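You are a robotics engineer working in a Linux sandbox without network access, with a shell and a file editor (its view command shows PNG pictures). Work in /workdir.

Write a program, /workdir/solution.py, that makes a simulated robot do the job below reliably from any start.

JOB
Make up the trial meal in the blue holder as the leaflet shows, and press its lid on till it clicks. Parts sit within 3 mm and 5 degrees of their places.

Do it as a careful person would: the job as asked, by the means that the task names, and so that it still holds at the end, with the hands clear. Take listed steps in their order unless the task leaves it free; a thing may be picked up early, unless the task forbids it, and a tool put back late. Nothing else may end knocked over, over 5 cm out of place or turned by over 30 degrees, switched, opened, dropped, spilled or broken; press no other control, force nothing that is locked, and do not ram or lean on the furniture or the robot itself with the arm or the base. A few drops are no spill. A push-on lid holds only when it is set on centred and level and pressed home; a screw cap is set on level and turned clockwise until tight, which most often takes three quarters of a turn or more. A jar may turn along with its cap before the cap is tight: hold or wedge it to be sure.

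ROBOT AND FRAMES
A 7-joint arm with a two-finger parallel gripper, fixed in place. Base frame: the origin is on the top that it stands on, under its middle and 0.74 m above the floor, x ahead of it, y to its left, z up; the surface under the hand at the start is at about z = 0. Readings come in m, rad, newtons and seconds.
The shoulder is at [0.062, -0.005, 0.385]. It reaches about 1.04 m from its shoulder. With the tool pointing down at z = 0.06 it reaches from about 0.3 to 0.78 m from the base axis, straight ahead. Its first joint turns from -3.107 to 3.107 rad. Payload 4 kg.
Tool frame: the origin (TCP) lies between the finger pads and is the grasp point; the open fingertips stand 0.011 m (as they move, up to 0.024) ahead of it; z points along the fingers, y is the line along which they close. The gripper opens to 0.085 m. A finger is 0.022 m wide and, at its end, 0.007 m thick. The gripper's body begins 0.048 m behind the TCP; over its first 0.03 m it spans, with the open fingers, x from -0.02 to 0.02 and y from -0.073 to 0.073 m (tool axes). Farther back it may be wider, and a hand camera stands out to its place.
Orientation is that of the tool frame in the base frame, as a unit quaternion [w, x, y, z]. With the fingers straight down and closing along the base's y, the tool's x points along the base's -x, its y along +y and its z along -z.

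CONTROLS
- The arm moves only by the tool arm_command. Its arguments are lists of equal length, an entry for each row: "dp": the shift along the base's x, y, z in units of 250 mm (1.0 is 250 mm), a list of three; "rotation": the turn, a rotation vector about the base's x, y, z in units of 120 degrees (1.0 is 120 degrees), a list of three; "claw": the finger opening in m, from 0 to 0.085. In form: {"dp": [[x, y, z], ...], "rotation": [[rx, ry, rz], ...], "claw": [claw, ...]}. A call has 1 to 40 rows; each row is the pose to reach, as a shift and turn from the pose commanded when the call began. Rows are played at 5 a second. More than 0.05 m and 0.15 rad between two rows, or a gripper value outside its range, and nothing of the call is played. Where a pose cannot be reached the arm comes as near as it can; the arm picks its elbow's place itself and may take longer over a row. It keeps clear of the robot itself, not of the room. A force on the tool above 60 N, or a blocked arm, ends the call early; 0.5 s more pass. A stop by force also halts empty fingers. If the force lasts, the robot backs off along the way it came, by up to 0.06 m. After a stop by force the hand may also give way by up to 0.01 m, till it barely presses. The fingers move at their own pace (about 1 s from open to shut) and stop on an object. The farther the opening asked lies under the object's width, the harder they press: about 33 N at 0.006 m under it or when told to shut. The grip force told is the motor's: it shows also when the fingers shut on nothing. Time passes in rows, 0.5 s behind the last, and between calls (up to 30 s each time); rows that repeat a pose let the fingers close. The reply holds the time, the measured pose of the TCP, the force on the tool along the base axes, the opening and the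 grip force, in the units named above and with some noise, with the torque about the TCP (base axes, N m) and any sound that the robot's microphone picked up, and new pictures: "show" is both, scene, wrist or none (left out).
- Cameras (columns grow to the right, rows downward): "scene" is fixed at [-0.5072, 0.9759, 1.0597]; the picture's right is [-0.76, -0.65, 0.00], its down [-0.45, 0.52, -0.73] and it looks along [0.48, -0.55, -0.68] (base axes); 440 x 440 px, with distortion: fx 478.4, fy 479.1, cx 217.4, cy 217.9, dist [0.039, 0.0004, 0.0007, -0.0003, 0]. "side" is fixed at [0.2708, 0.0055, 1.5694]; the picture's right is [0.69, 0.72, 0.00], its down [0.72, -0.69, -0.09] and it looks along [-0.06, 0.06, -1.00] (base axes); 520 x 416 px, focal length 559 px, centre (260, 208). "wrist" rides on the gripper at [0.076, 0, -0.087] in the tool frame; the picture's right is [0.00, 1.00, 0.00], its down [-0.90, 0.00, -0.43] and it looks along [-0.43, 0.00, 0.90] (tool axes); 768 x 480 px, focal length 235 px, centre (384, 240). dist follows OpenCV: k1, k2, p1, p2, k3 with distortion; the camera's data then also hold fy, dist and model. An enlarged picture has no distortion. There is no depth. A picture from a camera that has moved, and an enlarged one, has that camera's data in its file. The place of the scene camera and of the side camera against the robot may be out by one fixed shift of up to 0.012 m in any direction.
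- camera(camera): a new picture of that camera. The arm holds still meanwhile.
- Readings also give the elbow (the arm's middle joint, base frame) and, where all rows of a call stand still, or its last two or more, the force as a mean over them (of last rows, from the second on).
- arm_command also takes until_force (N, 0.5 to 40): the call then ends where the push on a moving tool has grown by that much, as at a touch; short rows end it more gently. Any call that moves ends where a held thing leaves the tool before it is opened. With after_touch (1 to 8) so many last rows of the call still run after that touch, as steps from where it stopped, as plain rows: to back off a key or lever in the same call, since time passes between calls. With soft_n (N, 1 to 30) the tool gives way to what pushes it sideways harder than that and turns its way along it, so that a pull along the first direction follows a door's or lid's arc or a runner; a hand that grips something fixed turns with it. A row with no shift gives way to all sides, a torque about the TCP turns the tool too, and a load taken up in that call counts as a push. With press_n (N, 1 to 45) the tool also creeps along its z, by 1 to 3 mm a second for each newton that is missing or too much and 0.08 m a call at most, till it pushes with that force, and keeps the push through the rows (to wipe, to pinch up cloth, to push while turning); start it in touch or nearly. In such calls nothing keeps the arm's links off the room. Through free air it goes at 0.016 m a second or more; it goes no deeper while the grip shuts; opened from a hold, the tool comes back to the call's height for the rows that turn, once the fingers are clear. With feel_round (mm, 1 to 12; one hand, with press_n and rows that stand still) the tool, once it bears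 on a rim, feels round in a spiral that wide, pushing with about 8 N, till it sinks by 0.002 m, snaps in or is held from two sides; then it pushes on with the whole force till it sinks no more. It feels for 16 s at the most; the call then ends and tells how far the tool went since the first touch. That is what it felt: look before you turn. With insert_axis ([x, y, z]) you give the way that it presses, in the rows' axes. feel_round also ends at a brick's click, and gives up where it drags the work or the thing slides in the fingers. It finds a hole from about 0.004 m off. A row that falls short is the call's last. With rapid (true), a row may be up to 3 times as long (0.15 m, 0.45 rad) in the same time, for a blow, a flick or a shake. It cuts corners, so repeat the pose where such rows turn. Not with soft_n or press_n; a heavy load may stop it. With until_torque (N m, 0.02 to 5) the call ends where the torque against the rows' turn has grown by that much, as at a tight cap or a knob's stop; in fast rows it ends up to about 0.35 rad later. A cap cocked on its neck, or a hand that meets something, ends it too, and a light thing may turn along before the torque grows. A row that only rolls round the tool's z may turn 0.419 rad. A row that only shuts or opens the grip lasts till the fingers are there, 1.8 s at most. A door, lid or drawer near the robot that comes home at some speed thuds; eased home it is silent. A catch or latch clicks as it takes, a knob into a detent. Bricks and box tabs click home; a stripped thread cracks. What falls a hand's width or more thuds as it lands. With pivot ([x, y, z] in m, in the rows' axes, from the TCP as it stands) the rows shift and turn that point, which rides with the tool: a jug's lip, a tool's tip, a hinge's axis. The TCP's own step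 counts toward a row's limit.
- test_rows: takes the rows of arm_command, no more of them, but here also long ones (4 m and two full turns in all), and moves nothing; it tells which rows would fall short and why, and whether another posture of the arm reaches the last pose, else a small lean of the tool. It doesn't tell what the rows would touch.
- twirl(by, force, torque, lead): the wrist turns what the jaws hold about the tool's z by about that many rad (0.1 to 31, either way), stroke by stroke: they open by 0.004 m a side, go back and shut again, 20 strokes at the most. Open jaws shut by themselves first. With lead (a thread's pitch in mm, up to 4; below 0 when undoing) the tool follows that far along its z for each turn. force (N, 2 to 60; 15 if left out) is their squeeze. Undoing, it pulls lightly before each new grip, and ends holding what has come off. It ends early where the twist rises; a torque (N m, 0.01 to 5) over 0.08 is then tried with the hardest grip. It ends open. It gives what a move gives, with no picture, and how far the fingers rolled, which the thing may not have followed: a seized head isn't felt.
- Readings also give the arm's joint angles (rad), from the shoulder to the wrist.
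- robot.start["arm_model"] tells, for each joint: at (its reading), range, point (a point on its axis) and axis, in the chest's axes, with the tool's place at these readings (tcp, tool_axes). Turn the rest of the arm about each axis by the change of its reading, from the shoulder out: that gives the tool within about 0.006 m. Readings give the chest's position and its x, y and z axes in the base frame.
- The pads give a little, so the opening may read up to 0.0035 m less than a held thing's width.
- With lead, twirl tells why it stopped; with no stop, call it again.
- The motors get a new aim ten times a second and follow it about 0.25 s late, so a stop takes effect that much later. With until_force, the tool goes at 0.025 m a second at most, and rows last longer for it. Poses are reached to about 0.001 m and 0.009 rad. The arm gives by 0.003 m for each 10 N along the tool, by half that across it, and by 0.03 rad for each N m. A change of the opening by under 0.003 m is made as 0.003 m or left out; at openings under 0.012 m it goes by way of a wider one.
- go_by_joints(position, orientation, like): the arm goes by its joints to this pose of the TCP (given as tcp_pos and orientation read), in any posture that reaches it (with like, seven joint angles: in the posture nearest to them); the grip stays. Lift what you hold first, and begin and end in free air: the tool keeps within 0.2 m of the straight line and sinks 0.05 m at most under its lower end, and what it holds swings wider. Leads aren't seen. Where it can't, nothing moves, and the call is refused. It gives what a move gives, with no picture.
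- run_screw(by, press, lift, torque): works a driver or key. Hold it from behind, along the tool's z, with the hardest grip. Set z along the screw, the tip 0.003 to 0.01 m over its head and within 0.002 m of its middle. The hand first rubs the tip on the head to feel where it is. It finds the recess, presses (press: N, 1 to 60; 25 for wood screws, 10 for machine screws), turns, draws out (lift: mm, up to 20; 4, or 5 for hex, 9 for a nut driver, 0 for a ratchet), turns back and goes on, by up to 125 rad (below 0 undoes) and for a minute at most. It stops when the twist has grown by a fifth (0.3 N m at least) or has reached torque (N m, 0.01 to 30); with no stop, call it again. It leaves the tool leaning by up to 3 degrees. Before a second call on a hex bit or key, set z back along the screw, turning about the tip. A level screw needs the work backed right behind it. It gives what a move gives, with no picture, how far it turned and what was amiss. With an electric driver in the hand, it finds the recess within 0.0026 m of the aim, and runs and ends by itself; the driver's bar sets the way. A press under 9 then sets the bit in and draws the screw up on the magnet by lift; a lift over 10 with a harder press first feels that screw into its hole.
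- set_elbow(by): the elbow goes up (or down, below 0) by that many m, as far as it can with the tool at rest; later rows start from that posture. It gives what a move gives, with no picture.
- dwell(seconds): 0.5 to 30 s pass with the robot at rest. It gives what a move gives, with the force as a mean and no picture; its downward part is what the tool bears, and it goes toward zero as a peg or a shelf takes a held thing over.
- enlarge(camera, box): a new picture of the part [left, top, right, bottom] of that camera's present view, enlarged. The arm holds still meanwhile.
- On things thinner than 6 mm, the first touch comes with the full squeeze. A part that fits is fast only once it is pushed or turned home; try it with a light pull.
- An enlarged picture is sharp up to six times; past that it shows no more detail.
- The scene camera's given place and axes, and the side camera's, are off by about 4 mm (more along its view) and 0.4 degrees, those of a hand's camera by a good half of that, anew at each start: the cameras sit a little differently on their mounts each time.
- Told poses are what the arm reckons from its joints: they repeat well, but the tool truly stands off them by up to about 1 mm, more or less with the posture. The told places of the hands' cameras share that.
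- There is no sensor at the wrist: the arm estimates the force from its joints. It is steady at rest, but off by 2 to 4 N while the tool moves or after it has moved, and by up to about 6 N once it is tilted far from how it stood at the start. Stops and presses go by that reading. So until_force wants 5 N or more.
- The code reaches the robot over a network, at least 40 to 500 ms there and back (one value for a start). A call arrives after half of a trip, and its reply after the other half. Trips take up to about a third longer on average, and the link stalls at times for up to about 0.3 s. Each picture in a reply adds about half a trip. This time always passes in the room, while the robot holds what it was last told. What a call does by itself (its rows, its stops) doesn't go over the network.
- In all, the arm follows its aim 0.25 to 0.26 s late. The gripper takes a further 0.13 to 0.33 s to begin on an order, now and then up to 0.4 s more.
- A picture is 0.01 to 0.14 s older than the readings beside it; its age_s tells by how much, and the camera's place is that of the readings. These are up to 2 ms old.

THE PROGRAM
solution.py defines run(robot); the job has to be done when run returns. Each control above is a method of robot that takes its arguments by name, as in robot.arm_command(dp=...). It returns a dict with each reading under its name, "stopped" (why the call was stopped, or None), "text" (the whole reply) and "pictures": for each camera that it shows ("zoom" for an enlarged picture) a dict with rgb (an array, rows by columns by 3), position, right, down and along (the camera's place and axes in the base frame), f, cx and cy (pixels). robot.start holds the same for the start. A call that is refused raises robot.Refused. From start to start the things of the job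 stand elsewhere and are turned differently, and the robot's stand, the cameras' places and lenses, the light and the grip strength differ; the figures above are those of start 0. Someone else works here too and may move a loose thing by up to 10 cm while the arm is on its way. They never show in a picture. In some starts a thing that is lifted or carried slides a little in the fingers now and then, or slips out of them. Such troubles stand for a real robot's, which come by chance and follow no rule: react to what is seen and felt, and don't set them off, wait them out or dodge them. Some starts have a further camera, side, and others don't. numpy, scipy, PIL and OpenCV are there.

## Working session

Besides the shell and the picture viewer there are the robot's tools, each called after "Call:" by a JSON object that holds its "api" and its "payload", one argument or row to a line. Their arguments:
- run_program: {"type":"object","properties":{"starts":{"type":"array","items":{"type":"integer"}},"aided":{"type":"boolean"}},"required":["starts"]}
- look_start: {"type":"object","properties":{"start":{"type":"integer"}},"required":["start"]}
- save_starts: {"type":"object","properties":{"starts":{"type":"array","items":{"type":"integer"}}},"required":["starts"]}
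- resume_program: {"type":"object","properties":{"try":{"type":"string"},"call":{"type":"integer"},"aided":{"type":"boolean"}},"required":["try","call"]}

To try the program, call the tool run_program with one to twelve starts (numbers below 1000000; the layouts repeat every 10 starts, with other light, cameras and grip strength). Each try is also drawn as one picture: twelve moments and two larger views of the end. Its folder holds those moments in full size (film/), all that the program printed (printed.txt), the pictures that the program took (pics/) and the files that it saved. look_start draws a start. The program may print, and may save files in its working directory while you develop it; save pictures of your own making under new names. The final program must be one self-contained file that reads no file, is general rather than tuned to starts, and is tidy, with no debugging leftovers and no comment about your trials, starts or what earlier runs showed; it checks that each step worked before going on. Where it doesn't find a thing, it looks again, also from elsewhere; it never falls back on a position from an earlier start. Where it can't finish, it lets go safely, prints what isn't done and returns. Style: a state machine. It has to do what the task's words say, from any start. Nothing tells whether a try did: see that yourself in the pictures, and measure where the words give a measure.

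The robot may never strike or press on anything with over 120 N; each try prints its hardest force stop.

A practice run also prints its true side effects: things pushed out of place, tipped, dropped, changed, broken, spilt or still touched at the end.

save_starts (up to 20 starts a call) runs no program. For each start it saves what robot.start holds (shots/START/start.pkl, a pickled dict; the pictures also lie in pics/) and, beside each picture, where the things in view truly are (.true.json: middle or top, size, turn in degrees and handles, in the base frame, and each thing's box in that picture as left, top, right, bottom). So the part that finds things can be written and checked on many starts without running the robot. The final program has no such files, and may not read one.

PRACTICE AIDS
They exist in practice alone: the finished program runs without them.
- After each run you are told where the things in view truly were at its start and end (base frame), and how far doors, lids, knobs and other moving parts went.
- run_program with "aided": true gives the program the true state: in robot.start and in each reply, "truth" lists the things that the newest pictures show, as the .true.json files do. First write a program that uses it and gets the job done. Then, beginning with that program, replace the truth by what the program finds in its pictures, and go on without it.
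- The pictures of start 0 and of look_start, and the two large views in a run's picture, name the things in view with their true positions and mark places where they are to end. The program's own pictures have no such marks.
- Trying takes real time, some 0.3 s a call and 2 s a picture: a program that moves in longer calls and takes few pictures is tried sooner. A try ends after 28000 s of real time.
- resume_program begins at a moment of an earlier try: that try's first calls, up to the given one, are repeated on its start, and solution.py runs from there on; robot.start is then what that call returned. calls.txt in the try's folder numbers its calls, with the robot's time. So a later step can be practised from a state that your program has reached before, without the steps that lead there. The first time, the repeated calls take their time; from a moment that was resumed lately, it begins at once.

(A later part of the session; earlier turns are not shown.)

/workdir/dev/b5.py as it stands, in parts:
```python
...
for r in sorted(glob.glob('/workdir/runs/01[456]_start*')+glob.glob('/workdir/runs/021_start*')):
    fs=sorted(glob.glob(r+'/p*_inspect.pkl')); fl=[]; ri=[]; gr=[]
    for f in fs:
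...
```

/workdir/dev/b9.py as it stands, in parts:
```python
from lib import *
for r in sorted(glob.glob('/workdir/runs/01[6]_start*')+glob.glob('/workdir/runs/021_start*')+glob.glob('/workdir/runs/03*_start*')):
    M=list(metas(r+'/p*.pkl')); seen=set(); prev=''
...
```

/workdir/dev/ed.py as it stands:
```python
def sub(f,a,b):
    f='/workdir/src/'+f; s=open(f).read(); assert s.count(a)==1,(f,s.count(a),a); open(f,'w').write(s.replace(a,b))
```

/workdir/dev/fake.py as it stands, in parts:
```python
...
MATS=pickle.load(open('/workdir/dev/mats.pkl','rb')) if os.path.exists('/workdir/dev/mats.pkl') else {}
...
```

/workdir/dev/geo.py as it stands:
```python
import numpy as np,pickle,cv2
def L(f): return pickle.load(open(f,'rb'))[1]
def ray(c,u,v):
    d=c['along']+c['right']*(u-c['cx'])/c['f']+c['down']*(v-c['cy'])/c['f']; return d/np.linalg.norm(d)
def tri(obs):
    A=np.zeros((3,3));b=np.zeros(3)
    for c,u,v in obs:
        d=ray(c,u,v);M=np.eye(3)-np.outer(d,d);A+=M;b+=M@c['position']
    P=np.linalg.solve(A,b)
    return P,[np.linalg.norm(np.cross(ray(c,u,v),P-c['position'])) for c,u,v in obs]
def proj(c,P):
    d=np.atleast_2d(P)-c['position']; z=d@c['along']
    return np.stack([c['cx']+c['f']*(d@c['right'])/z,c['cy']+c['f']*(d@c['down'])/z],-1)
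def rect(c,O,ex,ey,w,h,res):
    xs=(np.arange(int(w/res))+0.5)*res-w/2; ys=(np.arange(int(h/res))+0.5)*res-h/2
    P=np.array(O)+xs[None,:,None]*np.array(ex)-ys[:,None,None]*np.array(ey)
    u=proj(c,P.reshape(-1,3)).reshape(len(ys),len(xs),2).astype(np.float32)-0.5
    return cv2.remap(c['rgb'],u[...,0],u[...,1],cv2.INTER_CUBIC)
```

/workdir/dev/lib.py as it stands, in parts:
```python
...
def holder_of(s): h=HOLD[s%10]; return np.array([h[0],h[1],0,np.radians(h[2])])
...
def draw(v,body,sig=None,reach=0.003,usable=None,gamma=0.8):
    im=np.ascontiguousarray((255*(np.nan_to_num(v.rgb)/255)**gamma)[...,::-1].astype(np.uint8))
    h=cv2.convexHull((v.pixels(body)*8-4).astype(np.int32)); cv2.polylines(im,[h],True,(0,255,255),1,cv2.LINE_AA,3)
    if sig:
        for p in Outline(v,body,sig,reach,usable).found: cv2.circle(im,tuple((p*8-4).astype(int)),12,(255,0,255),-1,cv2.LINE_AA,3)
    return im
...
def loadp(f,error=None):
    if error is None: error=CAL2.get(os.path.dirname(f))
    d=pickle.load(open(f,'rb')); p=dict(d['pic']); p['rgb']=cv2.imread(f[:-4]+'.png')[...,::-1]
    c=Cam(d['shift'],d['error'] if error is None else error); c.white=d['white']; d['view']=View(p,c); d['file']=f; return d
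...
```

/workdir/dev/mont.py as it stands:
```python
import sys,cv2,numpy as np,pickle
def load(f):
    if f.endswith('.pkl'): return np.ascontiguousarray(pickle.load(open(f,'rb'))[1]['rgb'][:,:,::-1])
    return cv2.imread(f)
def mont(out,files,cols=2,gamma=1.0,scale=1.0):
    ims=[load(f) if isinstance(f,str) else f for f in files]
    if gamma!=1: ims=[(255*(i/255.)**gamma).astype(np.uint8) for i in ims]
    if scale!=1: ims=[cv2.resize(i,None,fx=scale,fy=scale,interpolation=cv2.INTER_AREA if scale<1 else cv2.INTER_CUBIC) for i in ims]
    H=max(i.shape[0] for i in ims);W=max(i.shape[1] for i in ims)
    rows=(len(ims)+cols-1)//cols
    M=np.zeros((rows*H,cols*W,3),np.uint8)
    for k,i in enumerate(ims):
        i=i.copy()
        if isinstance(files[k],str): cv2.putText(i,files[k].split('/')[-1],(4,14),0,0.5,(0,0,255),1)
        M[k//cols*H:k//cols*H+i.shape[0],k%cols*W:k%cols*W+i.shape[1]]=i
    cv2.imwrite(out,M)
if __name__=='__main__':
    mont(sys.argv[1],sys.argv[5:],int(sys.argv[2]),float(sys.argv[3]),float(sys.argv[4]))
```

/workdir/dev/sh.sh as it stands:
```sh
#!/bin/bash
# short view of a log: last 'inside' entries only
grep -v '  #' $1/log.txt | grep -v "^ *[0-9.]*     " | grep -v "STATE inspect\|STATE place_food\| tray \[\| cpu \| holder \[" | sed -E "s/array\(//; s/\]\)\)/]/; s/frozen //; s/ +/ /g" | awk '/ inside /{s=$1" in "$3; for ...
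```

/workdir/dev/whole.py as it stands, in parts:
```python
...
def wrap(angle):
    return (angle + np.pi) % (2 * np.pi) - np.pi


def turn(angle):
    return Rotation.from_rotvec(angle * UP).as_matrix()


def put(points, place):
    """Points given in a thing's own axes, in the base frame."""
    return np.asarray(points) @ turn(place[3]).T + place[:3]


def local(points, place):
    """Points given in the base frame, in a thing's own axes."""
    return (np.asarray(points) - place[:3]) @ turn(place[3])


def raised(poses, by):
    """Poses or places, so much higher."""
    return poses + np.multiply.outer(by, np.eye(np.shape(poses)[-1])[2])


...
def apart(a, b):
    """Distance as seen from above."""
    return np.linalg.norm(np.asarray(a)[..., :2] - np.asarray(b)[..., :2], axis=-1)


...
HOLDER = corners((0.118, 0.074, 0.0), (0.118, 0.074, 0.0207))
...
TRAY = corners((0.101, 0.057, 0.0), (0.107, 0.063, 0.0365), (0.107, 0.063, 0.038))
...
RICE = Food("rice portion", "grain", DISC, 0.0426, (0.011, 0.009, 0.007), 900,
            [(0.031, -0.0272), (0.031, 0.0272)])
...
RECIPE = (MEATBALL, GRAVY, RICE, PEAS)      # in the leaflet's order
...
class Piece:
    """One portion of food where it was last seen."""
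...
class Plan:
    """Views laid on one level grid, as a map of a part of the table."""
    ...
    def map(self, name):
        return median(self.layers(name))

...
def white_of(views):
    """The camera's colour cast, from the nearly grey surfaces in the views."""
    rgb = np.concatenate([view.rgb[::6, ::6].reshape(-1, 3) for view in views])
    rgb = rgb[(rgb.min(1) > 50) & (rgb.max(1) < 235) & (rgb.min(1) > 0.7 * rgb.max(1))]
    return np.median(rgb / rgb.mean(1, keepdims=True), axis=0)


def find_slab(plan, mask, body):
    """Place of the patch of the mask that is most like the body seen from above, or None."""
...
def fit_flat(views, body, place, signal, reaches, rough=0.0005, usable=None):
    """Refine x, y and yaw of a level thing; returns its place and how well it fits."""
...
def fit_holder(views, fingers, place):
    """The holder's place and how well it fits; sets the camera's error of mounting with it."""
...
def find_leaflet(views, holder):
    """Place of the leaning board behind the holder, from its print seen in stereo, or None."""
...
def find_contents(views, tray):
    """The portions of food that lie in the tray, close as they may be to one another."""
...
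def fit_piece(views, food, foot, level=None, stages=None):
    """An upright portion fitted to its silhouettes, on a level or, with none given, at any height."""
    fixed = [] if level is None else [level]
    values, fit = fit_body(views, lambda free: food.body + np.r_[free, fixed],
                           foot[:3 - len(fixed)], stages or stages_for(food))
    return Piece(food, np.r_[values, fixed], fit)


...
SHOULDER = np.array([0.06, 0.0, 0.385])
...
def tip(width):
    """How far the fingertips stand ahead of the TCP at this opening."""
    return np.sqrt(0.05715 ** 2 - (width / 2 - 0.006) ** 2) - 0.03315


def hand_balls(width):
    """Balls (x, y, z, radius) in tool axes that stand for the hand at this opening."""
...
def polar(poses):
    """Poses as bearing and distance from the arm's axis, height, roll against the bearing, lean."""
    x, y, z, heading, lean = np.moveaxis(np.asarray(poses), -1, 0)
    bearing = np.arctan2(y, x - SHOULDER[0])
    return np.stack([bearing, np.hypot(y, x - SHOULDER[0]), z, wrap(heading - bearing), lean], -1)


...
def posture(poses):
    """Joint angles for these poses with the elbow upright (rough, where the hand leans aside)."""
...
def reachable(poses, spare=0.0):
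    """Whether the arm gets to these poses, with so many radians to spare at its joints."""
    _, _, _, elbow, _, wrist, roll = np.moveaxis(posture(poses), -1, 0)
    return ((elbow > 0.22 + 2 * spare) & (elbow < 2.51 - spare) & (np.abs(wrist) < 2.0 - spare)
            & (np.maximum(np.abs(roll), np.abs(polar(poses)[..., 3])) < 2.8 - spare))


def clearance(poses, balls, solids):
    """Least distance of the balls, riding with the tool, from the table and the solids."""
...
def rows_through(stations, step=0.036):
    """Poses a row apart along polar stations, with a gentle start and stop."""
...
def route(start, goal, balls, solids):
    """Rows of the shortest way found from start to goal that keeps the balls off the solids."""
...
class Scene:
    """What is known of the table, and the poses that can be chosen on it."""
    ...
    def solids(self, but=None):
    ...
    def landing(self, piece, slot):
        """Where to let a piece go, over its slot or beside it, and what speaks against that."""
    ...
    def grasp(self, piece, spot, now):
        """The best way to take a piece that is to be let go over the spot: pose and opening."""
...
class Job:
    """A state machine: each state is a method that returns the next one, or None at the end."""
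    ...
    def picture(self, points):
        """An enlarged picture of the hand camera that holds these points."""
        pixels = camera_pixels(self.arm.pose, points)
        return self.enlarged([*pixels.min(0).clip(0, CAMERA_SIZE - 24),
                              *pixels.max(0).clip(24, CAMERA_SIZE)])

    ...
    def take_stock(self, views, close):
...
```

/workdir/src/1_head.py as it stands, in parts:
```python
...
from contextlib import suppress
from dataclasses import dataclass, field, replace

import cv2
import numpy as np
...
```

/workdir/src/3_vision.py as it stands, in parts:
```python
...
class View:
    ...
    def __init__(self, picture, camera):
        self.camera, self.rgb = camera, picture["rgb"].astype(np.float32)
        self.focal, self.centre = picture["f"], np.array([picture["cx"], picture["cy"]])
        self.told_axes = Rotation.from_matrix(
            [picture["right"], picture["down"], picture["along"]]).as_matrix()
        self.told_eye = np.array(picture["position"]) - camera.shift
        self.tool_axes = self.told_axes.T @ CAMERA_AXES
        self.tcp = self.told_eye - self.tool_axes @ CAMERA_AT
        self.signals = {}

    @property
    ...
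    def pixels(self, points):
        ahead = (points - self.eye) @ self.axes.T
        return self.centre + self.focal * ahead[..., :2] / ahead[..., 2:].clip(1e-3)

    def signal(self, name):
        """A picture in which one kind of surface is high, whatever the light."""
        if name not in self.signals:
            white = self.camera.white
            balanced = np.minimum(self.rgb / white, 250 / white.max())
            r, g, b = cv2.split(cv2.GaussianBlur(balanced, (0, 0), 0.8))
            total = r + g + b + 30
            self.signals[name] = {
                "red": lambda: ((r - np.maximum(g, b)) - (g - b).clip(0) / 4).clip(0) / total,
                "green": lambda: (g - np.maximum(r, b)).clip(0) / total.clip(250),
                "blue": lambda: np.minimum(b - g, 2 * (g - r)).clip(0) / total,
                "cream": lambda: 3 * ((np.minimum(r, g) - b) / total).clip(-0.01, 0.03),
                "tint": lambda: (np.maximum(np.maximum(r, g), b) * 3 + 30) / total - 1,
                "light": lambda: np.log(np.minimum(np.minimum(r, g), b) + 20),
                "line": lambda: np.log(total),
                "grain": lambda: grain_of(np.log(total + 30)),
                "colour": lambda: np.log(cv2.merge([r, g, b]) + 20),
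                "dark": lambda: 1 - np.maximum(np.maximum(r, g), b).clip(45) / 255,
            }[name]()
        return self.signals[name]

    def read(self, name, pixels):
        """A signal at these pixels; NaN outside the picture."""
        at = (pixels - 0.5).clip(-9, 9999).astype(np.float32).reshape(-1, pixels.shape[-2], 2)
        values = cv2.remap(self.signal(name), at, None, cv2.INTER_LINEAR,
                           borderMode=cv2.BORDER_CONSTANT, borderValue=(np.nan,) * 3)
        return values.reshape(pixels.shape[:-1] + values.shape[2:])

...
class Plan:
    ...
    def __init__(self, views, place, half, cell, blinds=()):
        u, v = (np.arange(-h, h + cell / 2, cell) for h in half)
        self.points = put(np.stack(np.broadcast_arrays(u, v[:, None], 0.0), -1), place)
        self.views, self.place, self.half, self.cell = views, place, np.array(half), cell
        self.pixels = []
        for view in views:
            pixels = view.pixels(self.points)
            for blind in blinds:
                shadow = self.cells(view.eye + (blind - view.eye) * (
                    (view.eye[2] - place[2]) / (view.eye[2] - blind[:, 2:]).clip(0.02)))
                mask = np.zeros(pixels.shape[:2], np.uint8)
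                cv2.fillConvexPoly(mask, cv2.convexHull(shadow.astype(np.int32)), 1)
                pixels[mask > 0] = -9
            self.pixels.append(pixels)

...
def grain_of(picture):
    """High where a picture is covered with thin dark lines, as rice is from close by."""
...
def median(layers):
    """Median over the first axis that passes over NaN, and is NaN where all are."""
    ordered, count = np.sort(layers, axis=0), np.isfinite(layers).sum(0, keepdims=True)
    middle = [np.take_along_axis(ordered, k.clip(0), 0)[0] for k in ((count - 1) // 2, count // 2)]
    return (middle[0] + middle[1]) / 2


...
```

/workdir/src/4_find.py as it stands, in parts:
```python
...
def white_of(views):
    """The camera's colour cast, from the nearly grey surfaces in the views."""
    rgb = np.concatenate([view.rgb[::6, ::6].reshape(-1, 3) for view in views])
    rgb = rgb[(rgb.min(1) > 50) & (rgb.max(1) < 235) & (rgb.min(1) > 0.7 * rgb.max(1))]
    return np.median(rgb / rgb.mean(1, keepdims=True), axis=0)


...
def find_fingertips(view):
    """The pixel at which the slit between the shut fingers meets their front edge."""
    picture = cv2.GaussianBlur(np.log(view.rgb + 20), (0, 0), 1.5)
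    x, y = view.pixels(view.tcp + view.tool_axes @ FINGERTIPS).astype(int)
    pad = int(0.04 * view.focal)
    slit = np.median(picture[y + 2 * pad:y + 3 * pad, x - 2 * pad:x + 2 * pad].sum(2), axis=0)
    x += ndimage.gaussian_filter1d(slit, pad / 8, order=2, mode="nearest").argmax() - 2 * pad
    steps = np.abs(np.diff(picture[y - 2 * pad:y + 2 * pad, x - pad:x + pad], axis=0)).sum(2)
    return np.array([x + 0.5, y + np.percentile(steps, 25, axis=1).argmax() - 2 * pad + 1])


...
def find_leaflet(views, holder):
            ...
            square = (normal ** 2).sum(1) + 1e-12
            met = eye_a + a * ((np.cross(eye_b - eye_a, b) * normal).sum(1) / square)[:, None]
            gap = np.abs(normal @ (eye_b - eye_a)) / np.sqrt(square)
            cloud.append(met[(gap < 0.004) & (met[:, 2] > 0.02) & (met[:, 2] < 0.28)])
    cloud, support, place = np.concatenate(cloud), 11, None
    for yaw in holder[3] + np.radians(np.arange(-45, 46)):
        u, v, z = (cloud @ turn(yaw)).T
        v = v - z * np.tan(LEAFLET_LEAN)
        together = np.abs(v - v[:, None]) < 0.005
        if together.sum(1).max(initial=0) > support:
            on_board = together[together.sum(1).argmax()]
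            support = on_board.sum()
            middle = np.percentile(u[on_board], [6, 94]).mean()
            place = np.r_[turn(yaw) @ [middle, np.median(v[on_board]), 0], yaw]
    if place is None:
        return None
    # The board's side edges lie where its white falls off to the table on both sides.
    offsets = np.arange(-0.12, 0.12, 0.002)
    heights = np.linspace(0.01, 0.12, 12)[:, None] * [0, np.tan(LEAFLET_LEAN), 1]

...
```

```bash
cd /workdir/dev; grep -m1 -B14 -A4 "met something" ../runs/021_start46/log.txt | cut -c1-200; grep -m2 -B7 -A3 "no free way" ../runs/021_start46/log.txt | cut -c1-200;  ./sh.sh ../runs/021_start46 | head -40
```

```text
 263.1   #60 PIC p0060_inspect
 263.1  tray [ 0.6 -0.4] 0.2 err [ 0.3 -1. ] z 0.008 tilt 0 yaw -135.0
 263.1  inside 0 
 263.1 STATE fetch_food ('meatball', array([0.7825, 0.3982, 0.    ]))
 267.1   #61 go_ 0  [0.4156, -0.0146, 0.2239] w 0.0201 0.1 F [-0.5, -1.1, -0.7] q [-0.19, 0.42, -0.09, 2.01, -0.07, 0.78, 2.26]   
 272.3   #62 arm 22  [0.7262, 0.3974, 0.0985] w 0.0201 0.0 F [-1.9, -1.5, -0.6] q [0.68, 1.4, 0.62, 0.38, -0.52, 1.24, -0.49]   
 272.3   #63 PIC p0063_fetch_food
 275.7   #64 arm 8  [0.7579, 0.4424, 0.0914] w 0.0461 0.0 F [-2.2, -2.1, 0.2] q [0.7, 1.34, 0.49, 0.64, -0.57, 0.82, 0.14]   
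 275.7   #65 PIC p0065_fetch_food
 275.7    red_food meatball truth frozen meatball scores 0.72 0.72 redness 0.302
 278.8   #66 arm 4  [0.7572, 0.4442, 0.0717] w 0.0461 0.1 F [-0.7, -0.8, 0.6] q [0.7, 1.37, 0.48, 0.63, -0.57, 0.8, 0.14]   
 279.8   #67 arm 1  [0.7573, 0.4441, 0.0717] w 0.0461 0.0 F [-0.7, -1.0, 0.6] q [0.7, 1.37, 0.48, 0.63, -0.57, 0.8, 0.14]   
 281.4   #68 arm 4  [0.7585, 0.4447, 0.0725] w 0.0461 0.1 F [-1.6, -0.7, -1.1] q [0.7, 1.37, 0.48, 0.62, -0.57, 0.81, 0.15]   
 284.0   #69 arm 8 {'until_force': 6.0} [0.7583, 0.4442, 0.041] w 0.0461 0.0 F [-0.4, -0.2, 0.8] q [0.69, 1.42, 0.47, 0.6, -0.57, 0.77, 0.15] stopped in row 8: the force on the tool changed by as much
 284.0 TROUBLE fetch_food the fingers met something on their way down
 284.0  piece [0.7662 0.4493 0.    ] [0. 0.] err [ 17.2 -37.7] z 0.0 tilt 0 yaw -121.0 k 4500 lean -24 foot None
 284.0 STATE recover ('meatball', array([0.7662, 0.4493, 0.    ]))
 285.9   #70 arm 6  [0.7575, 0.4438, 0.1197] w 0.0461 0.0 F [-0.6, -0.6, -0.4] q [0.69, 1.3, 0.47, 0.62, -0.54, 0.87, 0.14]   
 285.9 STATE survey ('meatball', array([0.7662, 0.4493, 0.    ]))
 913.2   #347 PIC p0347_inspect
 913.2  tray [ 1.3 -0.6] 0.2 err [-0.4 -1.3] z 0.008 tilt 0 yaw -135.0
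 913.2  inside 9 m0[-0.2, 0.0] m1[-0.6, 0.5] m2[1.0, 0.2] m3[0.8, -1.0] m4[0.7, -0.1] m5[0.9, 1.2] g0[1.2, 0.4] g1[0.1, -0.0] g2[0.6, 1.0]
 913.2 STATE fetch_food ('rice portion', array([ 0.0757, -0.1568,  0.    ]))
 920.1   #348 arm 24  [0.1658, -0.2041, 0.1143] w 0.034 0.1 F [-0.5, -0.4, 0.5] q [-0.4, 0.7, 0.7, 2.46, -0.85, 0.36, -1.45]   
 921.8   #349 arm 5  [0.1243, -0.2145, 0.0988] w 0.034 0.1 F [0.7, 0.3, 1.2] q [-0.61, 0.77, 0.7, 2.45, -0.99, 0.4, -1.48]   
 921.8   #350 PIC p0350_fetch_food
 921.8 TROUBLE fetch_food there is no free way for the hand
 921.8  piece [ 0.0768 -0.1578  0.005 ] [0. 0.] err [-0.2  1.2] z 0.01 tilt 0 yaw -65.0 k 3153 lean -12 foot None
 921.8 STATE recover ('rice portion', array([ 0.0768, -0.1578,  0.005 ]))
 924.3   #351 arm 4  [0.1244, -0.2145, 0.1198] w 0.0627 0.0 F [-1.3, -1.1, -0.4] q [-0.54, 0.72, 0.82, 2.45, -0.87, 0.48, -1.56]   
--
1081.3   #419 PIC p0419_inspect
1081.3  tray [ 1.3 -0.6] 0.2 err [-0.3 -1.4] z 0.008 tilt 0 yaw -135.0
1081.3  inside 10 m0[-0.1, 0.1] m1[-0.6, 0.5] m2[1.0, 0.3] m3[0.7, -1.2] m4[0.6, -0.1] m5[0.8, 1.2] g0[1.1, 0.5] g1[0.0, -0.1] g2[0.6, 1.1] r0[0.8, 1.0]
1081.3 STATE fetch_food ('rice portion', array([ 0.0757, -0.1568,  0.    ]))
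1087.7   #420 arm 24  [0.166, -0.2038, 0.1148] w 0.0503 0.0 F [-0.8, 0.9, 0.0] q [-0.52, 0.65, 0.53, 2.45, -0.59, 0.29, -1.74]   
1089.5   #421 arm 5  [0.1249, -0.2149, 0.1001] w 0.0503 0.0 F [-1.0, 1.7, 0.1] q [-0.75, 0.71, 0.5, 2.44, -0.69, 0.3, -1.8]   
1089.5   #422 PIC p0422_fetch_food
1089.5 TROUBLE fetch_food there is no free way for the hand
1089.5  piece [ 0.0764 -0.1579  0.005 ] [0. 0.] err [-0.6  1.1] z 0.01 tilt 0 yaw -65.0 k 3153 lean -12 foot None
1089.5 STATE recover ('rice portion', array([ 0.0764, -0.1579,  0.005 ]))
1092.1   #423 arm 4  [0.125, -0.2145, 0.1206] w 0.0636 0.0 F [-0.8, -1.0, -1.5] q [-0.67, 0.65, 0.61, 2.44, -0.62, 0.38, -1.84]   
 0.0 STATE begin 
 77.0 STATE fetch_tray 
 216.1 STATE seat_tray 
 252.7 slide 0.0
 256.8 lower_flat 7.9
263.1 in 0
 263.1 STATE fetch_food ('meatball', [0.7825, 0.3982, 0. ]
 275.7 red_food meatball truth meatball scores 0.72 0.72 redness 0.302
 284.0 TROUBLE fetch_food the fingers met something on their way down
 284.0 piece [0.7662 0.4493 0. ] [0. 0.] err [ 17.2 -37.7] z 0.0 tilt 0 yaw -121.0 k 4500 lean -24 foot None
 284.0 STATE recover ('meatball', [0.7662, 0.4493, 0. ]
 285.9 STATE survey ('meatball', [0.7662, 0.4493, 0. ]
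357.7 in 0
 357.7 STATE fetch_food ('meatball', [0.7455, 0.4814, 0. ]
 365.8 red_food meatball truth meatball scores 1.0 0.97 redness 0.324
 377.3 piece [0.7496 0.487 0. ] [0. 0.] err [0.6 1. ] z 0.059 tilt 1 yaw -121.0 k 3553 lean -24 foot [-0.0068 0. 0.0386]
 381.8 carry_food off [0.0, 0.0] drop 6.5 hd -180 lean -24
 381.8 slide -0.0
391.8 in 1 m0[1.0,1.9]
 391.8 STATE nudge ('meatball', [0.4429, 0.0952, 0.012 ]
413.9 in 1 m0[-0.2,-0.0]
 413.9 STATE fetch_food ('meatball', [0.7413, 0.2021, 0. ]
 428.8 red_food meatball truth meatball scores 1.0 0.83 redness 0.321
 448.3 piece [0.7421 0.2041 0.01 ] [0. 0.] err [0.1 0.1] z 0.058 tilt 1 yaw -42.0 k 3851 lean 0 foot [-0.0004 0. 0.0391]
 454.4 carry_food off [0.0, 0.0] drop 2.5 hd 150 lean -0
 454.4 slide 0.6
464.0 in 2 m1[1.6,0.1]
 464.0 STATE nudge ('meatball', [0.3942, 0.0489, 0.012 ]
492.5 in 2 m1[-0.1,0.4]
 492.5 STATE fetch_food ('meatball', [0.6269, 0.4022, 0. ]
 503.1 red_food meatball truth meatball scores 0.99 0.99 redness 0.332
 519.1 piece [0.6249 0.4034 0.01 ] [0. 0.] err [0.9 0.4] z 0.058 tilt 0 yaw -93.0 k 3237 lean 0 foot [-0.0008 0. 0.0391]
 529.7 carry_food off [0.0, 0.0] drop 2.5 hd 150 lean 0
 529.7 slide 1.0
539.3 in 3 m2[1.8,0.3]
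 539.3 STATE nudge ('meatball', [0.4177, 0.0721, 0.012 ]
564.8 in 3
 564.8 STATE nudge ('meatball', [0.4178, 0.0722, 0.012 ]
590.2 in 3
 590.2 STATE fetch_food ('meatball', [0.6739, 0.1351, 0. ]
```

```bash
cd /workdir/dev; grep -A12 "^ *1[0-9][0-9][0-9].*STATE fetch_food ('rice" ../runs/021_start46/log.txt | tail -32 | cut -c1-170; cat > b10.py <<'E'
from fake import *
for f in ('p0350','p0422'):
    m=pickle.load(open(f'/workdir/runs/021_start46/{f}_fetch_food.pkl','rb'))
    sc=Scene(holder=m['holder'],leaflet=m['leaflet'],tray=m['tray'],lid=m['lid'],mats=MATS.get(6,[]))
    p=Piece(RICE,np.array([0.0768,-0.1578,0.005])); sc.loose=[p]
    spot,_=sc.landing(p,m['slot']); g,w=sc.grasp(p,spot,m['pose']); hover=raised(g,max(0.04,0.07+tip(w)-g[2])); balls=hand_balls(w)
    a,b=m['pose'],hover
    print(a,b,w,'reach',reachable(np.array([a,b])),posture(np.array([a,b])),'clear',clearance(np.array([a,b]),balls,sc.solids()), route(a,b,balls,sc.solids()) is None)
    rows=rows_through([polar(a),polar(b)],0.015); print(reachable(rows)*1,clearance(rows,balls,sc.solids()))
E
python3 b10.py
```

```text
1254.2   #492 arm 23  [0.3275, 0.0165, 0.3477] w 0.0636 0.1 F [-2.3, 0.0, -0.4] q [0.74, -0.11, 0.38, 2.19, 0.32, 1.01, -1.48]   
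1259.1   #493 arm 21  [0.2606, 0.3461, 0.5158] w 0.0636 0.0 F [-1.1, -1.2, -0.6] q [1.3, 0.01, 0.28, 1.53, -0.02, 1.34, 0.03]   
1259.1   #494 PIC p0494_survey
1262.2   #495 arm 10  [0.4226, 0.1688, 0.5156] w 0.0636 0.0 F [-0.8, 0.0, 0.0] q [0.96, 0.0, 0.53, 1.54, -0.01, 1.34, 0.02]   
--
1316.9 STATE fetch_food ('rice portion', array([ 0.0757, -0.1568,  0.    ]))
1324.0   #522 arm 24  [0.166, -0.2035, 0.1136] w 0.0636 0.0 F [-0.1, -0.4, 0.4] q [-0.54, 0.65, 0.51, 2.45, -0.58, 0.29, -1.74]   
1325.8   #523 arm 5  [0.124, -0.2147, 0.0989] w 0.0636 0.0 F [-0.7, -0.9, -0.3] q [-0.75, 0.71, 0.51, 2.44, -0.72, 0.3, -1.78]   
1325.8   #524 PIC p0524_fetch_food
1331.7   #525 arm 21  [0.0762, -0.1661, 0.0874] w 0.0636 0.1 F [-0.6, -2.1, 0.0] q [-1.7, 0.8, -0.23, 2.36, 0.31, 0.45, -0.4]   
1331.7   #526 PIC p0526_fetch_food
1334.7   #527 arm 5  [0.0768, -0.1643, 0.0764] w 0.0636 0.0 F [-1.7, -0.2, 0.3] q [-1.59, 0.78, -0.1, 2.51, 0.38, 0.14, -0.45]   
1336.6   #528 arm 6 {'until_force': 6.0} [0.0764, -0.1636, 0.0474] w 0.0636 0.1 F [-1.4, -0.6, 1.3] q [-1.54, 0.89, -0.04, 2.5, 0.39, 0.02, -0.45]   
1338.3   #529 arm 3  [0.0764, -0.1638, 0.0474] w 0.0456 4.8 F [-1.3, -0.4, 2.0] q [-1.54, 0.89, -0.03, 2.5, 0.39, 0.02, -0.45]   
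1340.2   #530 arm 6  [0.077, -0.1639, 0.0956] w 0.0456 4.7 F [-0.8, 0.3, -1.2] q [-1.62, 0.71, -0.15, 2.51, 0.35, 0.22, -0.43]   
1340.2  piece [ 0.0765 -0.1582  0.01  ] [0. 0.] err [-0.5  0.8] z 0.058 tilt 0 yaw -65.0 k 2099 lean 16 foot [0.0049 0.     0.0375]
1340.2 STATE place_food ('rice portion', array([ 0.0765, -0.1582,  0.01  ]))
1344.2   #531 arm 16  [0.3819, -0.004, 0.0952] w 0.0456 4.2 F [-1.8, -0.9, -0.1] q [-0.48, 0.79, -0.38, 2.11, 0.13, 0.46, -0.99]   
--
1359.2 STATE fetch_food ('rice portion', array([0.2975, 0.1555, 0.    ]))
1363.2   #539 arm 9  [0.2597, 0.2206, 0.1129] w 0.0588 0.0 F [-0.5, -1.0, 1.7] q [0.75, 0.61, -0.1, 2.34, 0.3, 0.2, -2.18]   
1363.2   #540 PIC p0540_fetch_food
1369.1   #541 arm 16  [0.2967, 0.1559, 0.088] w 0.0627 0.0 F [-1.1, 1.4, 0.9] q [0.44, 0.7, -0.19, 2.4, 1.17, 0.13, -1.23]   
1369.1   #542 PIC p0542_fetch_food
1373.0   #543 arm 4  [0.2974, 0.1553, 0.0675] w 0.0627 0.1 F [-0.7, 0.2, -1.4] q [0.63, 0.76, 0.08, 2.4, 1.23, -0.05, -1.28]   
1374.9   #544 arm 6 {'until_force': 6.0} [0.2974, 0.1549, 0.0378] w 0.0627 0.2 F [-0.5, -1.5, 1.2] q [0.81, 0.88, 0.31, 2.4, 1.12, -0.26, -1.19]   
1376.9   #545 arm 3  [0.2977, 0.1551, 0.0389] w 0.0449 6.7 F [-0.8, -1.4, 1.2] q [0.8, 0.87, 0.31, 2.4, 1.12, -0.26, -1.19]   
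1378.8   #546 arm 6  [0.2984, 0.1557, 0.096] w 0.0449 6.9 F [-0.6, -0.3, 0.7] q [0.35, 0.69, -0.31, 2.39, 1.16, 0.21, -1.22]   
1378.8  piece [0.2978 0.1553 0.    ] [0. 0.] err [-1.2 -0.7] z 0.057 tilt 0 yaw 59.0 k 2948 lean 0 foot [0.0002 0.     0.0389]
1378.8  cpu 3.4
1378.8 STATE place_food ('rice portion', array([0.2978, 0.1553, 0.    ]))
1382.8   #547 arm 16  [0.379, 0.0007, 0.0966] w 0.0449 6.9 F [-1.2, 1.1, -0.8] q [-0.53, 0.84, -0.75, 2.26, 1.26, 0.56, 0.86]   
[ 0.124 -0.215  0.099  2.618 -0.209] [ 0.077 -0.164  0.088  4.71   0.279] 0.063 reach [ True False] [[-1.119  0.666 -0.     2.429 -0.     0.22  -2.546]
 [-1.504  0.731 -0.     2.511 -0.     0.178 -0.069]] clear [0.037 0.012] True
[1 1 0 0 0 0 0 0 0 0 0 0 0 0 0 0 0 0 0 0] [0.033 0.027 0.019 0.012 0.009 0.007 0.005 0.004 0.003 0.003 0.003 0.003 0.004 0.006 0.008 0.01  0.011 0.011 0.012 0.012]
[ 0.124 -0.215  0.099  2.618 -0.209] [ 0.077 -0.164  0.088  4.71   0.279] 0.063 reach [ True False] [[-1.119  0.666 -0.     2.429 -0.     0.22  -2.546]
 [-1.504  0.731 -0.     2.511 -0.     0.178 -0.069]] clear [0.037 0.012] True
[1 1 0 0 0 0 0 0 0 0 0 0 0 0 0 0 0 0 0 0] [0.033 0.027 0.019 0.012 0.009 0.007 0.005 0.004 0.003 0.003 0.003 0.003 0.004 0.006 0.008 0.01  0.011 0.011 0.012 0.012]
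```

```bash
cd /workdir/dev; tail -3 ../runs/021_start48/log.txt | cut -c1-200; cat ../runs/021_start48/printed.txt | tail -3; cat > b11.py <<'E'
from lib import *
import resource
def rss(n): print(n,resource.getrusage(resource.RUSAGE_SELF).ru_maxrss//1024,'MB',round(time.process_time(),1),'s',flush=True)
rss('import')
fs=sorted(glob.glob(f'/workdir/runs/{sys.argv[1]}/p*_begin.pkl')); D=[loadp(f) for f in fs]; cam=D[0]['view'].camera
for d in D: d['view'].camera=cam
views=[d['view'] for d in D[:11]]; print(views[0].rgb.shape); rss('load')
cam.white=white_of(views)
plan = Plan(views, np.array([0.25, 0, 0.018, 0]), (0.55, 0.7), 0.003)
holder = find_slab(plan, plan.map("blue") > 0.06, HOLDER); rss('holder')
holder[3] += np.pi * (local(SHOULDER, holder)[1] > 0)
leaf=find_leaflet(views,holder); rss('leaflet'); print(leaf)
holder,fit=fit_holder([d['view'] for d in D[11:14]],D[14]['view'],holder); rss('fit'); print(holder,fit)
j=Job.__new__(Job); j.scene=Scene(holder=holder,leaflet=leaf); j.seated=False
j.take_stock(views,False); rss('stock'); print(j.scene.lid,j.scene.tray,len(j.scene.loose))
j.take_stock([loadp(f)['view'] for f in fs[:11]*3],True); rss('search')
E
python3 b11.py 021_start48; python3 b11.py 021_start44 | tail -7; free -m
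```

```text
  76.0   #37 arm 3  [0.2438, 0.1556, 0.1997] w 0.0 22.8 F [0.1, 0.2, -0.4] q [0.78, 0.25, 0.1, 2.44, -0.06, 0.45, 0.07]   
  76.0   #38 PIC p0038_begin
  78.5   #39 arm 3  [0.2437, 0.1555, 0.1996] w 0.0852 0.1 F [0.1, 0.3, -0.4] q [0.78, 0.25, 0.1, 2.44, -0.06, 0.45, 0.07]   
import 91 MB 0.7 s
(480, 768, 3)
load 159 MB 1.0 s
holder 234 MB 1.4 s
leaflet 419 MB 3.5 s
[0.458 0.197 0.    4.59 ]
fit 419 MB 3.6 s
[0.241 0.15  0.    4.707] 0.975
stock 510 MB 7.3 s
[ 0.291 -0.068  0.     6.208] [0.281 0.377 0.    0.01 ] 16
search 1313 MB 16.5 s
leaflet 419 MB 3.4 s
[0.468 0.162 0.    4.8  ]
fit 419 MB 3.5 s
[0.24  0.15  0.    4.714] 0.9416666666666667
stock 510 MB 7.2 s
[ 0.294 -0.075  0.     6.18 ] [0.331 0.353 0.    0.074] 15
search 1313 MB 16.7 s
               total        used        free      shared  buff/cache   available
Mem:            3984         502        3151          13         562        3482
Swap:              0           0           0
```

```bash
cd /workdir/dev; python3 - <<'E'
from ed import sub
sub('1_head.py','from dataclasses import dataclass, field, replace\n','from dataclasses import dataclass, field, replace\nfrom functools import lru_cache\n')
sub('3_vision.py','self.camera, self.rgb = camera, picture["rgb"].astype(np.float32)','self.camera, self.rgb = camera, np.asarray(picture["rgb"], np.uint8)')
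sub('3_vision.py','        self.signals = {}\n','')
s=open('/workdir/src/3_vision.py').read()
a=s.index('    def signal(self, name):'); b=s.index('    def read(self')
s=s[:a]+'''    @lru_cache(maxsize=8)
    def signal(self, name):
        """A picture in which one kind of surface is high, whatever the light."""
        white = self.camera.white
        balanced = np.minimum(self.rgb / white, 250 / white.max())
        r, g, b = cv2.split(cv2.GaussianBlur(balanced, (0, 0), 0.8))
        total = r + g + b + 30
        return {
            "red": lambda: ((r - np.maximum(g, b)) - (g - b).clip(0) / 4).clip(0) / total,
            "green": lambda: (g - np.maximum(r, b)).clip(0) / total.clip(250),
            "blue": lambda: np.minimum(b - g, 2 * (g - r)).clip(0) / total,
            "cream": lambda: 3 * ((np.minimum(r, g) - b) / total).clip(-0.01, 0.03),
            "tint": lambda: (np.maximum(np.maximum(r, g), b) * 3 + 30) / total - 1,
            "light": lambda: np.log(np.minimum(np.minimum(r, g), b) + 20),
            "line": lambda: np.log(total),
            "grain": lambda: grain_of(np.log(total + 30)),
            "colour": lambda: np.log(cv2.merge([r, g, b]) + 20),
            "dark": lambda: 1 - np.maximum(np.maximum(r, g), b).clip(45) / 255,
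        }[name]()

'''+s[b:]
open('/workdir/src/3_vision.py','w').write(s)
sub('3_vision.py','            pixels = view.pixels(self.points)\n','            pixels = view.pixels(self.points).astype(np.float32)\n')
sub('4_find.py','''    return np.median(rgb / rgb.mean(1, keepdims=True), axis=0)''','''    return np.median(rgb / rgb.mean(1, keepdims=True), axis=0).astype(np.float32)''')
sub('4_find.py','np.log(view.rgb + 20)','np.log(view.rgb + 20.0)')
sub('4_find.py','''        together = np.abs(v - v[:, None]) < 0.005
        if together.sum(1).max(initial=0) > support:
            on_board = together[together.sum(1).argmax()]
''','''        counts = np.diff(np.searchsorted(np.sort(v), v[:, None] + [-0.005, 0.005]))[:, 0]
        if counts.max(initial=0) > support:
            on_board = np.abs(v - v[counts.argmax()]) < 0.005
''')
E
grep -n "rgb" ../src/*.py; python3 b11.py 021_start48
```

```text
../src/3_vision.py:24:        self.camera, self.rgb = camera, np.asarray(picture["rgb"], np.uint8)
../src/3_vision.py:48:        balanced = np.minimum(self.rgb / white, 250 / white.max())
../src/4_find.py:5:    rgb = np.concatenate([view.rgb[::6, ::6].reshape(-1, 3) for view in views])
../src/4_find.py:6:    rgb = rgb[(rgb.min(1) > 50) & (rgb.max(1) < 235) & (rgb.min(1) > 0.7 * rgb.max(1))]
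../src/4_find.py:7:    return np.median(rgb / rgb.mean(1, keepdims=True), axis=0).astype(np.float32)
../src/4_find.py:38:    picture = cv2.GaussianBlur(np.log(view.rgb + 20.0), (0, 0), 1.5)
import 91 MB 0.7 s
(480, 768, 3)
load 111 MB 0.9 s
holder 175 MB 1.4 s
leaflet 304 MB 3.1 s
[0.458 0.197 0.    4.59 ]
fit 304 MB 3.2 s
[0.241 0.15  0.    4.707] 0.975
stock 304 MB 8.3 s
[ 0.291 -0.068  0.     6.208] [0.281 0.377 0.    0.01 ] 16
search 505 MB 19.3 s
```

```bash
cd /workdir/dev; cat > b12.py <<'E'
from lib import *
rows=[]
for r in sorted(glob.glob('/workdir/runs/016_start*')+glob.glob('/workdir/runs/021_start*')+glob.glob('/workdir/runs/03*_start*')):
    s=int(r.split('start')[1]); h=holder_of(s)
    for f in sorted(glob.glob(r+'/p*_inspect.pkl')):
        d=loadp(f); v=d['view']
        if not d['truth']: continue
        tray,fit=fit_flat([v],TRAY,d['tray'],'dark',(0.005,0.002)); tt=np.array(next(t for t in d['truth'] if 'tray' in t['name'])['centre'])
        for p in find_contents([v],tray):
            t=min(d['truth'],key=lambda t:apart(t['centre'],p.foot)+('tray' in t['name'] or 'holder' in t['name'])); fd=next((x for x in RECIPE if x.name in t['name']),None)
            if fd is None: continue
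            q=fit_piece([v],fd,p.foot,0.012,[(fd.signal.replace('grain','light'),0.005),('colour',0.0025)])
            R=turn(h[3]); tr=(np.array(t['centre'])-tt)@R
            rows.append([s,int(f.split('/p')[-1][:4]),RECIPE.index(fd),*tr[:2]*1000,*((q.foot-np.array(t['centre']))@R)[:2]*1000,*((tray[:3]-tt)@R)[:2]*1000,*((d['holder'][:3]-h[:3])@R)[:2]*1000,np.degrees(wrap(d['pose'][3]-h[3])),*local(v.eye,h)*1000,np.degrees(wrap(tray[3]-h[3])),np.degrees(wrap(d['holder'][3]-h[3])),*((tt-h[:3])@R)[:2]*1000])
np.save('b12.npy',np.array(rows))
E
python3 b12.py; cat > b13.py <<'E'
import numpy as np
np.set_printoptions(precision=2,suppress=True,linewidth=200)
A=np.load('b12.npy'); s,n,k=A[:,:3].T; uv=A[:,3:5]; e=A[:,5:7]; et=A[:,7:9]; eh=A[:,9:11]; hd=A[:,11]; ty=A[:,15]
rot=np.radians(ty)[:,None]*np.c_[-uv[:,1],uv[:,0]]
for nm,fr in (('tray',et+rot),('holder',eh+rot),('avg',(et+eh)/2+rot),('tray,no rot',et)):
    d=e-fr; print(nm,'rms',d.std(0),'mean',d.mean(0),'p95,99,max',np.percentile(np.hypot(*d.T),[95,99,100]))
d=e-(et+eh)/2-rot
for f in range(4):
    for lo,hi in ((-181,-135),(-135,-45),(-45,45),(45,135),(135,181)):
        m=(k==f)&(hd>=lo)&(hd<hi)
        if m.sum()>3: print(f,lo,hi,m.sum(),d[m].mean(0),d[m].std(0),A[m,12:15].mean(0).round())
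print('true tray-holder',np.unique(A[:,17:19].round(1),axis=0).tolist())
E
python3 b13.py
```

```text
tray rms [1.1  0.62] mean [-0.53  0.13] p95,99,max [2.76 3.3  4.19]
holder rms [0.57 0.55] mean [ 0.23 -0.03] p95,99,max [1.45 1.83 2.35]
avg rms [0.72 0.55] mean [-0.15  0.05] p95,99,max [1.73 2.18 2.88]
tray,no rot rms [1.1  0.58] mean [-0.53  0.18] p95,99,max [2.76 3.31 4.25]
0 -135 -45 216 [-0.35 -0.13] [0.52 0.51] [ -0.   0. 303.]
0 45 135 1090 [-0.15  0.17] [0.78 0.56] [ -6.  16. 303.]
1 -135 -45 95 [-0.26 -0.36] [0.46 0.45] [ -0.   0. 302.]
1 45 135 270 [-0.17 -0.14] [0.72 0.5 ] [ -5.  13. 306.]
2 -135 -45 60 [0.26 0.04] [0.33 0.46] [ -0.   0. 302.]
2 45 135 96 [0.19 0.03] [0.52 0.4 ] [ -5.  11. 306.]
3 -135 -45 52 [-0.12 -0.  ] [0.71 0.45] [ -0.   0. 300.]
3 45 135 47 [-0.29  0.07] [0.57 0.44] [ -2.   8. 311.]
true tray-holder [[-1.3, -1.0], [-1.0, -1.0], [-1.0, 0.0], [-0.8, -1.0], [-0.8, 0.4], [-0.6, -0.3], [-0.0, -1.0], [0.0, 0.0], [0.1, -1.0], [0.1, 0.4], [1.0, -0.0], [1.0, 1.0]]
```

```bash
cd /workdir/dev; cat > b14.py <<'E'
from lib import *
A=np.load('b12.npy'); seen={}
for a in A: seen.setdefault((int(a[0]),round(a[11]/30),round(a[12]/20),round(a[13]/20)),[]).append(a)
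for k,v in seen.items():
    v=np.array(v); print(k[0],'hd',v[0,11].round(),'eye',v[0,12:15].round(),'n',len(v),int(v[-1,1]),'piece',v[:,5:7].mean(0).round(1),'tray',v[:,7:9].mean(0).round(1),'holder',v[0,9:11].round(1),'yaw',v[:,15].mean().round(2),v[0,16].round(2))
E
python3 b14.py
```

```text
40 hd -90.0 eye [ -2.  -2. 277.] n 53 615 piece [-0.3 -0.5] tray [-0.3 -0.8] holder [ 0.1 -0.4] yaw -0.0 0.05
40 hd 90.0 eye [-19.  21. 278.] n 158 557 piece [ 0.2 -0.8] tray [-0.9 -1.3] holder [ 0.1 -0.4] yaw 0.01 0.05
41 hd -105.0 eye [  1.   2. 318.] n 55 698 piece [ 0.4 -0.2] tray [ 1.  -0.1] holder [ 0.  -0.1] yaw -0.07 0.01
41 hd 75.0 eye [ -2.  26. 317.] n 139 763 piece [-0.2 -0.1] tray [2.3 0.2] holder [ 0.  -0.1] yaw 0.03 0.01
41 hd 75.0 eye [  1.  27. 319.] n 8 347 piece [-0.3 -0.3] tray [2.7 0.2] holder [ 0.  -0.1] yaw 0.02 0.01
41 hd -105.0 eye [  1.   2. 318.] n 12 649 piece [ 0.5 -0.4] tray [ 1.2 -0.3] holder [ 0.  -0.1] yaw -0.07 0.01
42 hd -90.0 eye [ -1.  -0. 278.] n 53 572 piece [-1.1 -0.2] tray [-1.3 -0.3] holder [-1.2 -0.1] yaw -0.06 -0.2
42 hd 90.0 eye [ -2.   1. 317.] n 72 485 piece [-0.6  0.4] tray [-0.1 -0.1] holder [-1.2 -0.1] yaw -0.1 -0.2
42 hd 90.0 eye [-23.  22. 278.] n 76 525 piece [-0.6  0.4] tray [-1.4 -0.1] holder [-1.2 -0.1] yaw -0.09 -0.2
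43 hd -90.0 eye [ -4.  -1. 274.] n 1 92 piece [0.5 0.4] tray [-0.3  0.3] holder [0.1 0.3] yaw -0.02 0.04
43 hd 90.0 eye [-16.  21. 274.] n 134 853 piece [0.4 0.4] tray [-0.5 -0.4] holder [0.1 0.3] yaw -0.02 0.04
45 hd 105.0 eye [  1.  -1. 317.] n 76 475 piece [ 1.1 -0.2] tray [ 1.9 -0.7] holder [ 0.4 -0.3] yaw 0.09 0.07
45 hd -105.0 eye [  3.   0. 318.] n 11 211 piece [ 0.3 -0.6] tray [ 0.8 -0.7] holder [ 0.4 -0.3] yaw 0.03 0.07
45 hd 105.0 eye [  1.  -2. 318.] n 90 488 piece [ 1.  -0.3] tray [ 1.7 -0.7] holder [ 0.4 -0.3] yaw 0.09 0.07
45 hd 75.0 eye [  1.   0. 317.] n 4 200 piece [ 1.2 -0.4] tray [ 1.6 -0.8] holder [ 0.4 -0.3] yaw 0.07 0.07
46 hd 105.0 eye [  5.   1. 315.] n 173 675 piece [0.6 0.7] tray [1.4 0.6] holder [0.  0.3] yaw 0.03 -0.15
46 hd 75.0 eye [  6.   0. 314.] n 1 128 piece [0.1 0.8] tray [1.3 0.8] holder [0.  0.3] yaw 0.02 -0.15
46 hd 105.0 eye [  6.   2. 314.] n 40 653 piece [0.7 0.7] tray [1.5 0.5] holder [0.  0.3] yaw 0.04 -0.15
46 hd -105.0 eye [ -1.   1. 315.] n 11 553 piece [ 0.  -0.1] tray [0.6 0.5] holder [0.  0.3] yaw 0.01 -0.15
46 hd -105.0 eye [ -3.  -0. 314.] n 11 565 piece [-0.   0.1] tray [0.4 0.8] holder [0.  0.3] yaw -0.01 -0.15
47 hd -105.0 eye [ -0.  -1. 319.] n 1 81 piece [-0.7  1. ] tray [0.2 0.2] holder [-0.5  0.4] yaw -0.49 -0.12
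47 hd 75.0 eye [ -3.  32. 318.] n 106 584 piece [-0.2  0.2] tray [1.  0.2] holder [-0.5  0.4] yaw -0.45 -0.12
47 hd 75.0 eye [ -1.  33. 318.] n 43 504 piece [-0.1  0.2] tray [1.2 0.2] holder [-0.5  0.4] yaw -0.44 -0.12
47 hd -105.0 eye [  1.  -0. 318.] n 64 600 piece [-0.7  0.4] tray [0.1 0.3] holder [-0.5  0.4] yaw -0.5 -0.12
49 hd 105.0 eye [  2.   1. 314.] n 13 347 piece [-0.1  0.3] tray [0.3 0.1] holder [-0.3  0.4] yaw 0.27 0.26
49 hd 105.0 eye [  0.  -0. 315.] n 147 388 piece [-0.1  0.4] tray [0.3 0.1] holder [-0.3  0.4] yaw 0.3 0.26
50 hd -90.0 eye [  2.   1. 277.] n 62 439 piece [-0.5 -0. ] tray [0.3 0.3] holder [-0.3  0.1] yaw -0.36 -0.22
50 hd 90.0 eye [-26.  20. 277.] n 118 451 piece [-0.5  0.1] tray [-0.7  0.2] holder [-0.3  0.1] yaw -0.4 -0.22
51 hd -105.0 eye [ -3.  -0. 319.] n 76 569 piece [-0.4  0.4] tray [0.2 0.3] holder [-0.8  0.5] yaw -0.38 -0.14
51 hd 75.0 eye [  2.  31. 318.] n 62 454 piece [-0.7  0.4] tray [1.4 0.4] holder [-0.8  0.5] yaw -0.35 -0.14
51 hd 75.0 eye [  3.  30. 318.] n 3 123 piece [-0.8  0.5] tray [1.4 0.3] holder [-0.8  0.5] yaw -0.38 -0.14
51 hd 75.0 eye [  3.  30. 318.] n 34 408 piece [-0.7  0.4] tray [1.3 0.5] holder [-0.8  0.5] yaw -0.33 -0.14
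51 hd 75.0 eye [  4.  30. 319.] n 6 259 piece [-0.7  0.7] tray [1.4 0.3] holder [-0.8  0.5] yaw -0.35 -0.14
51 hd -105.0 eye [ -3.  -0. 318.] n 13 530 piece [-0.4  0.3] tray [0.1 0.2] holder [-0.8  0.5] yaw -0.38 -0.14
```

```bash
cd /workdir/dev; cat > b15.py <<'E'
from lib import *
ims=[]
for f in ('016_start41/p0763','021_start51/p0454'):
    d=loadp(f'/workdir/runs/{f}_inspect.pkl'); v=d['view']
    tray,fit=fit_flat([v],TRAY,d['tray'],'dark',(0.005,0.002)); print(fit)
    ims.append(draw(v,put(TRAY,tray),'dark',0.002))
mont('/workdir/v/b15.png',ims,2,1,1)
E
python3 b15.py
```

```text
0.7833333333333333
0.8166666666666667
```

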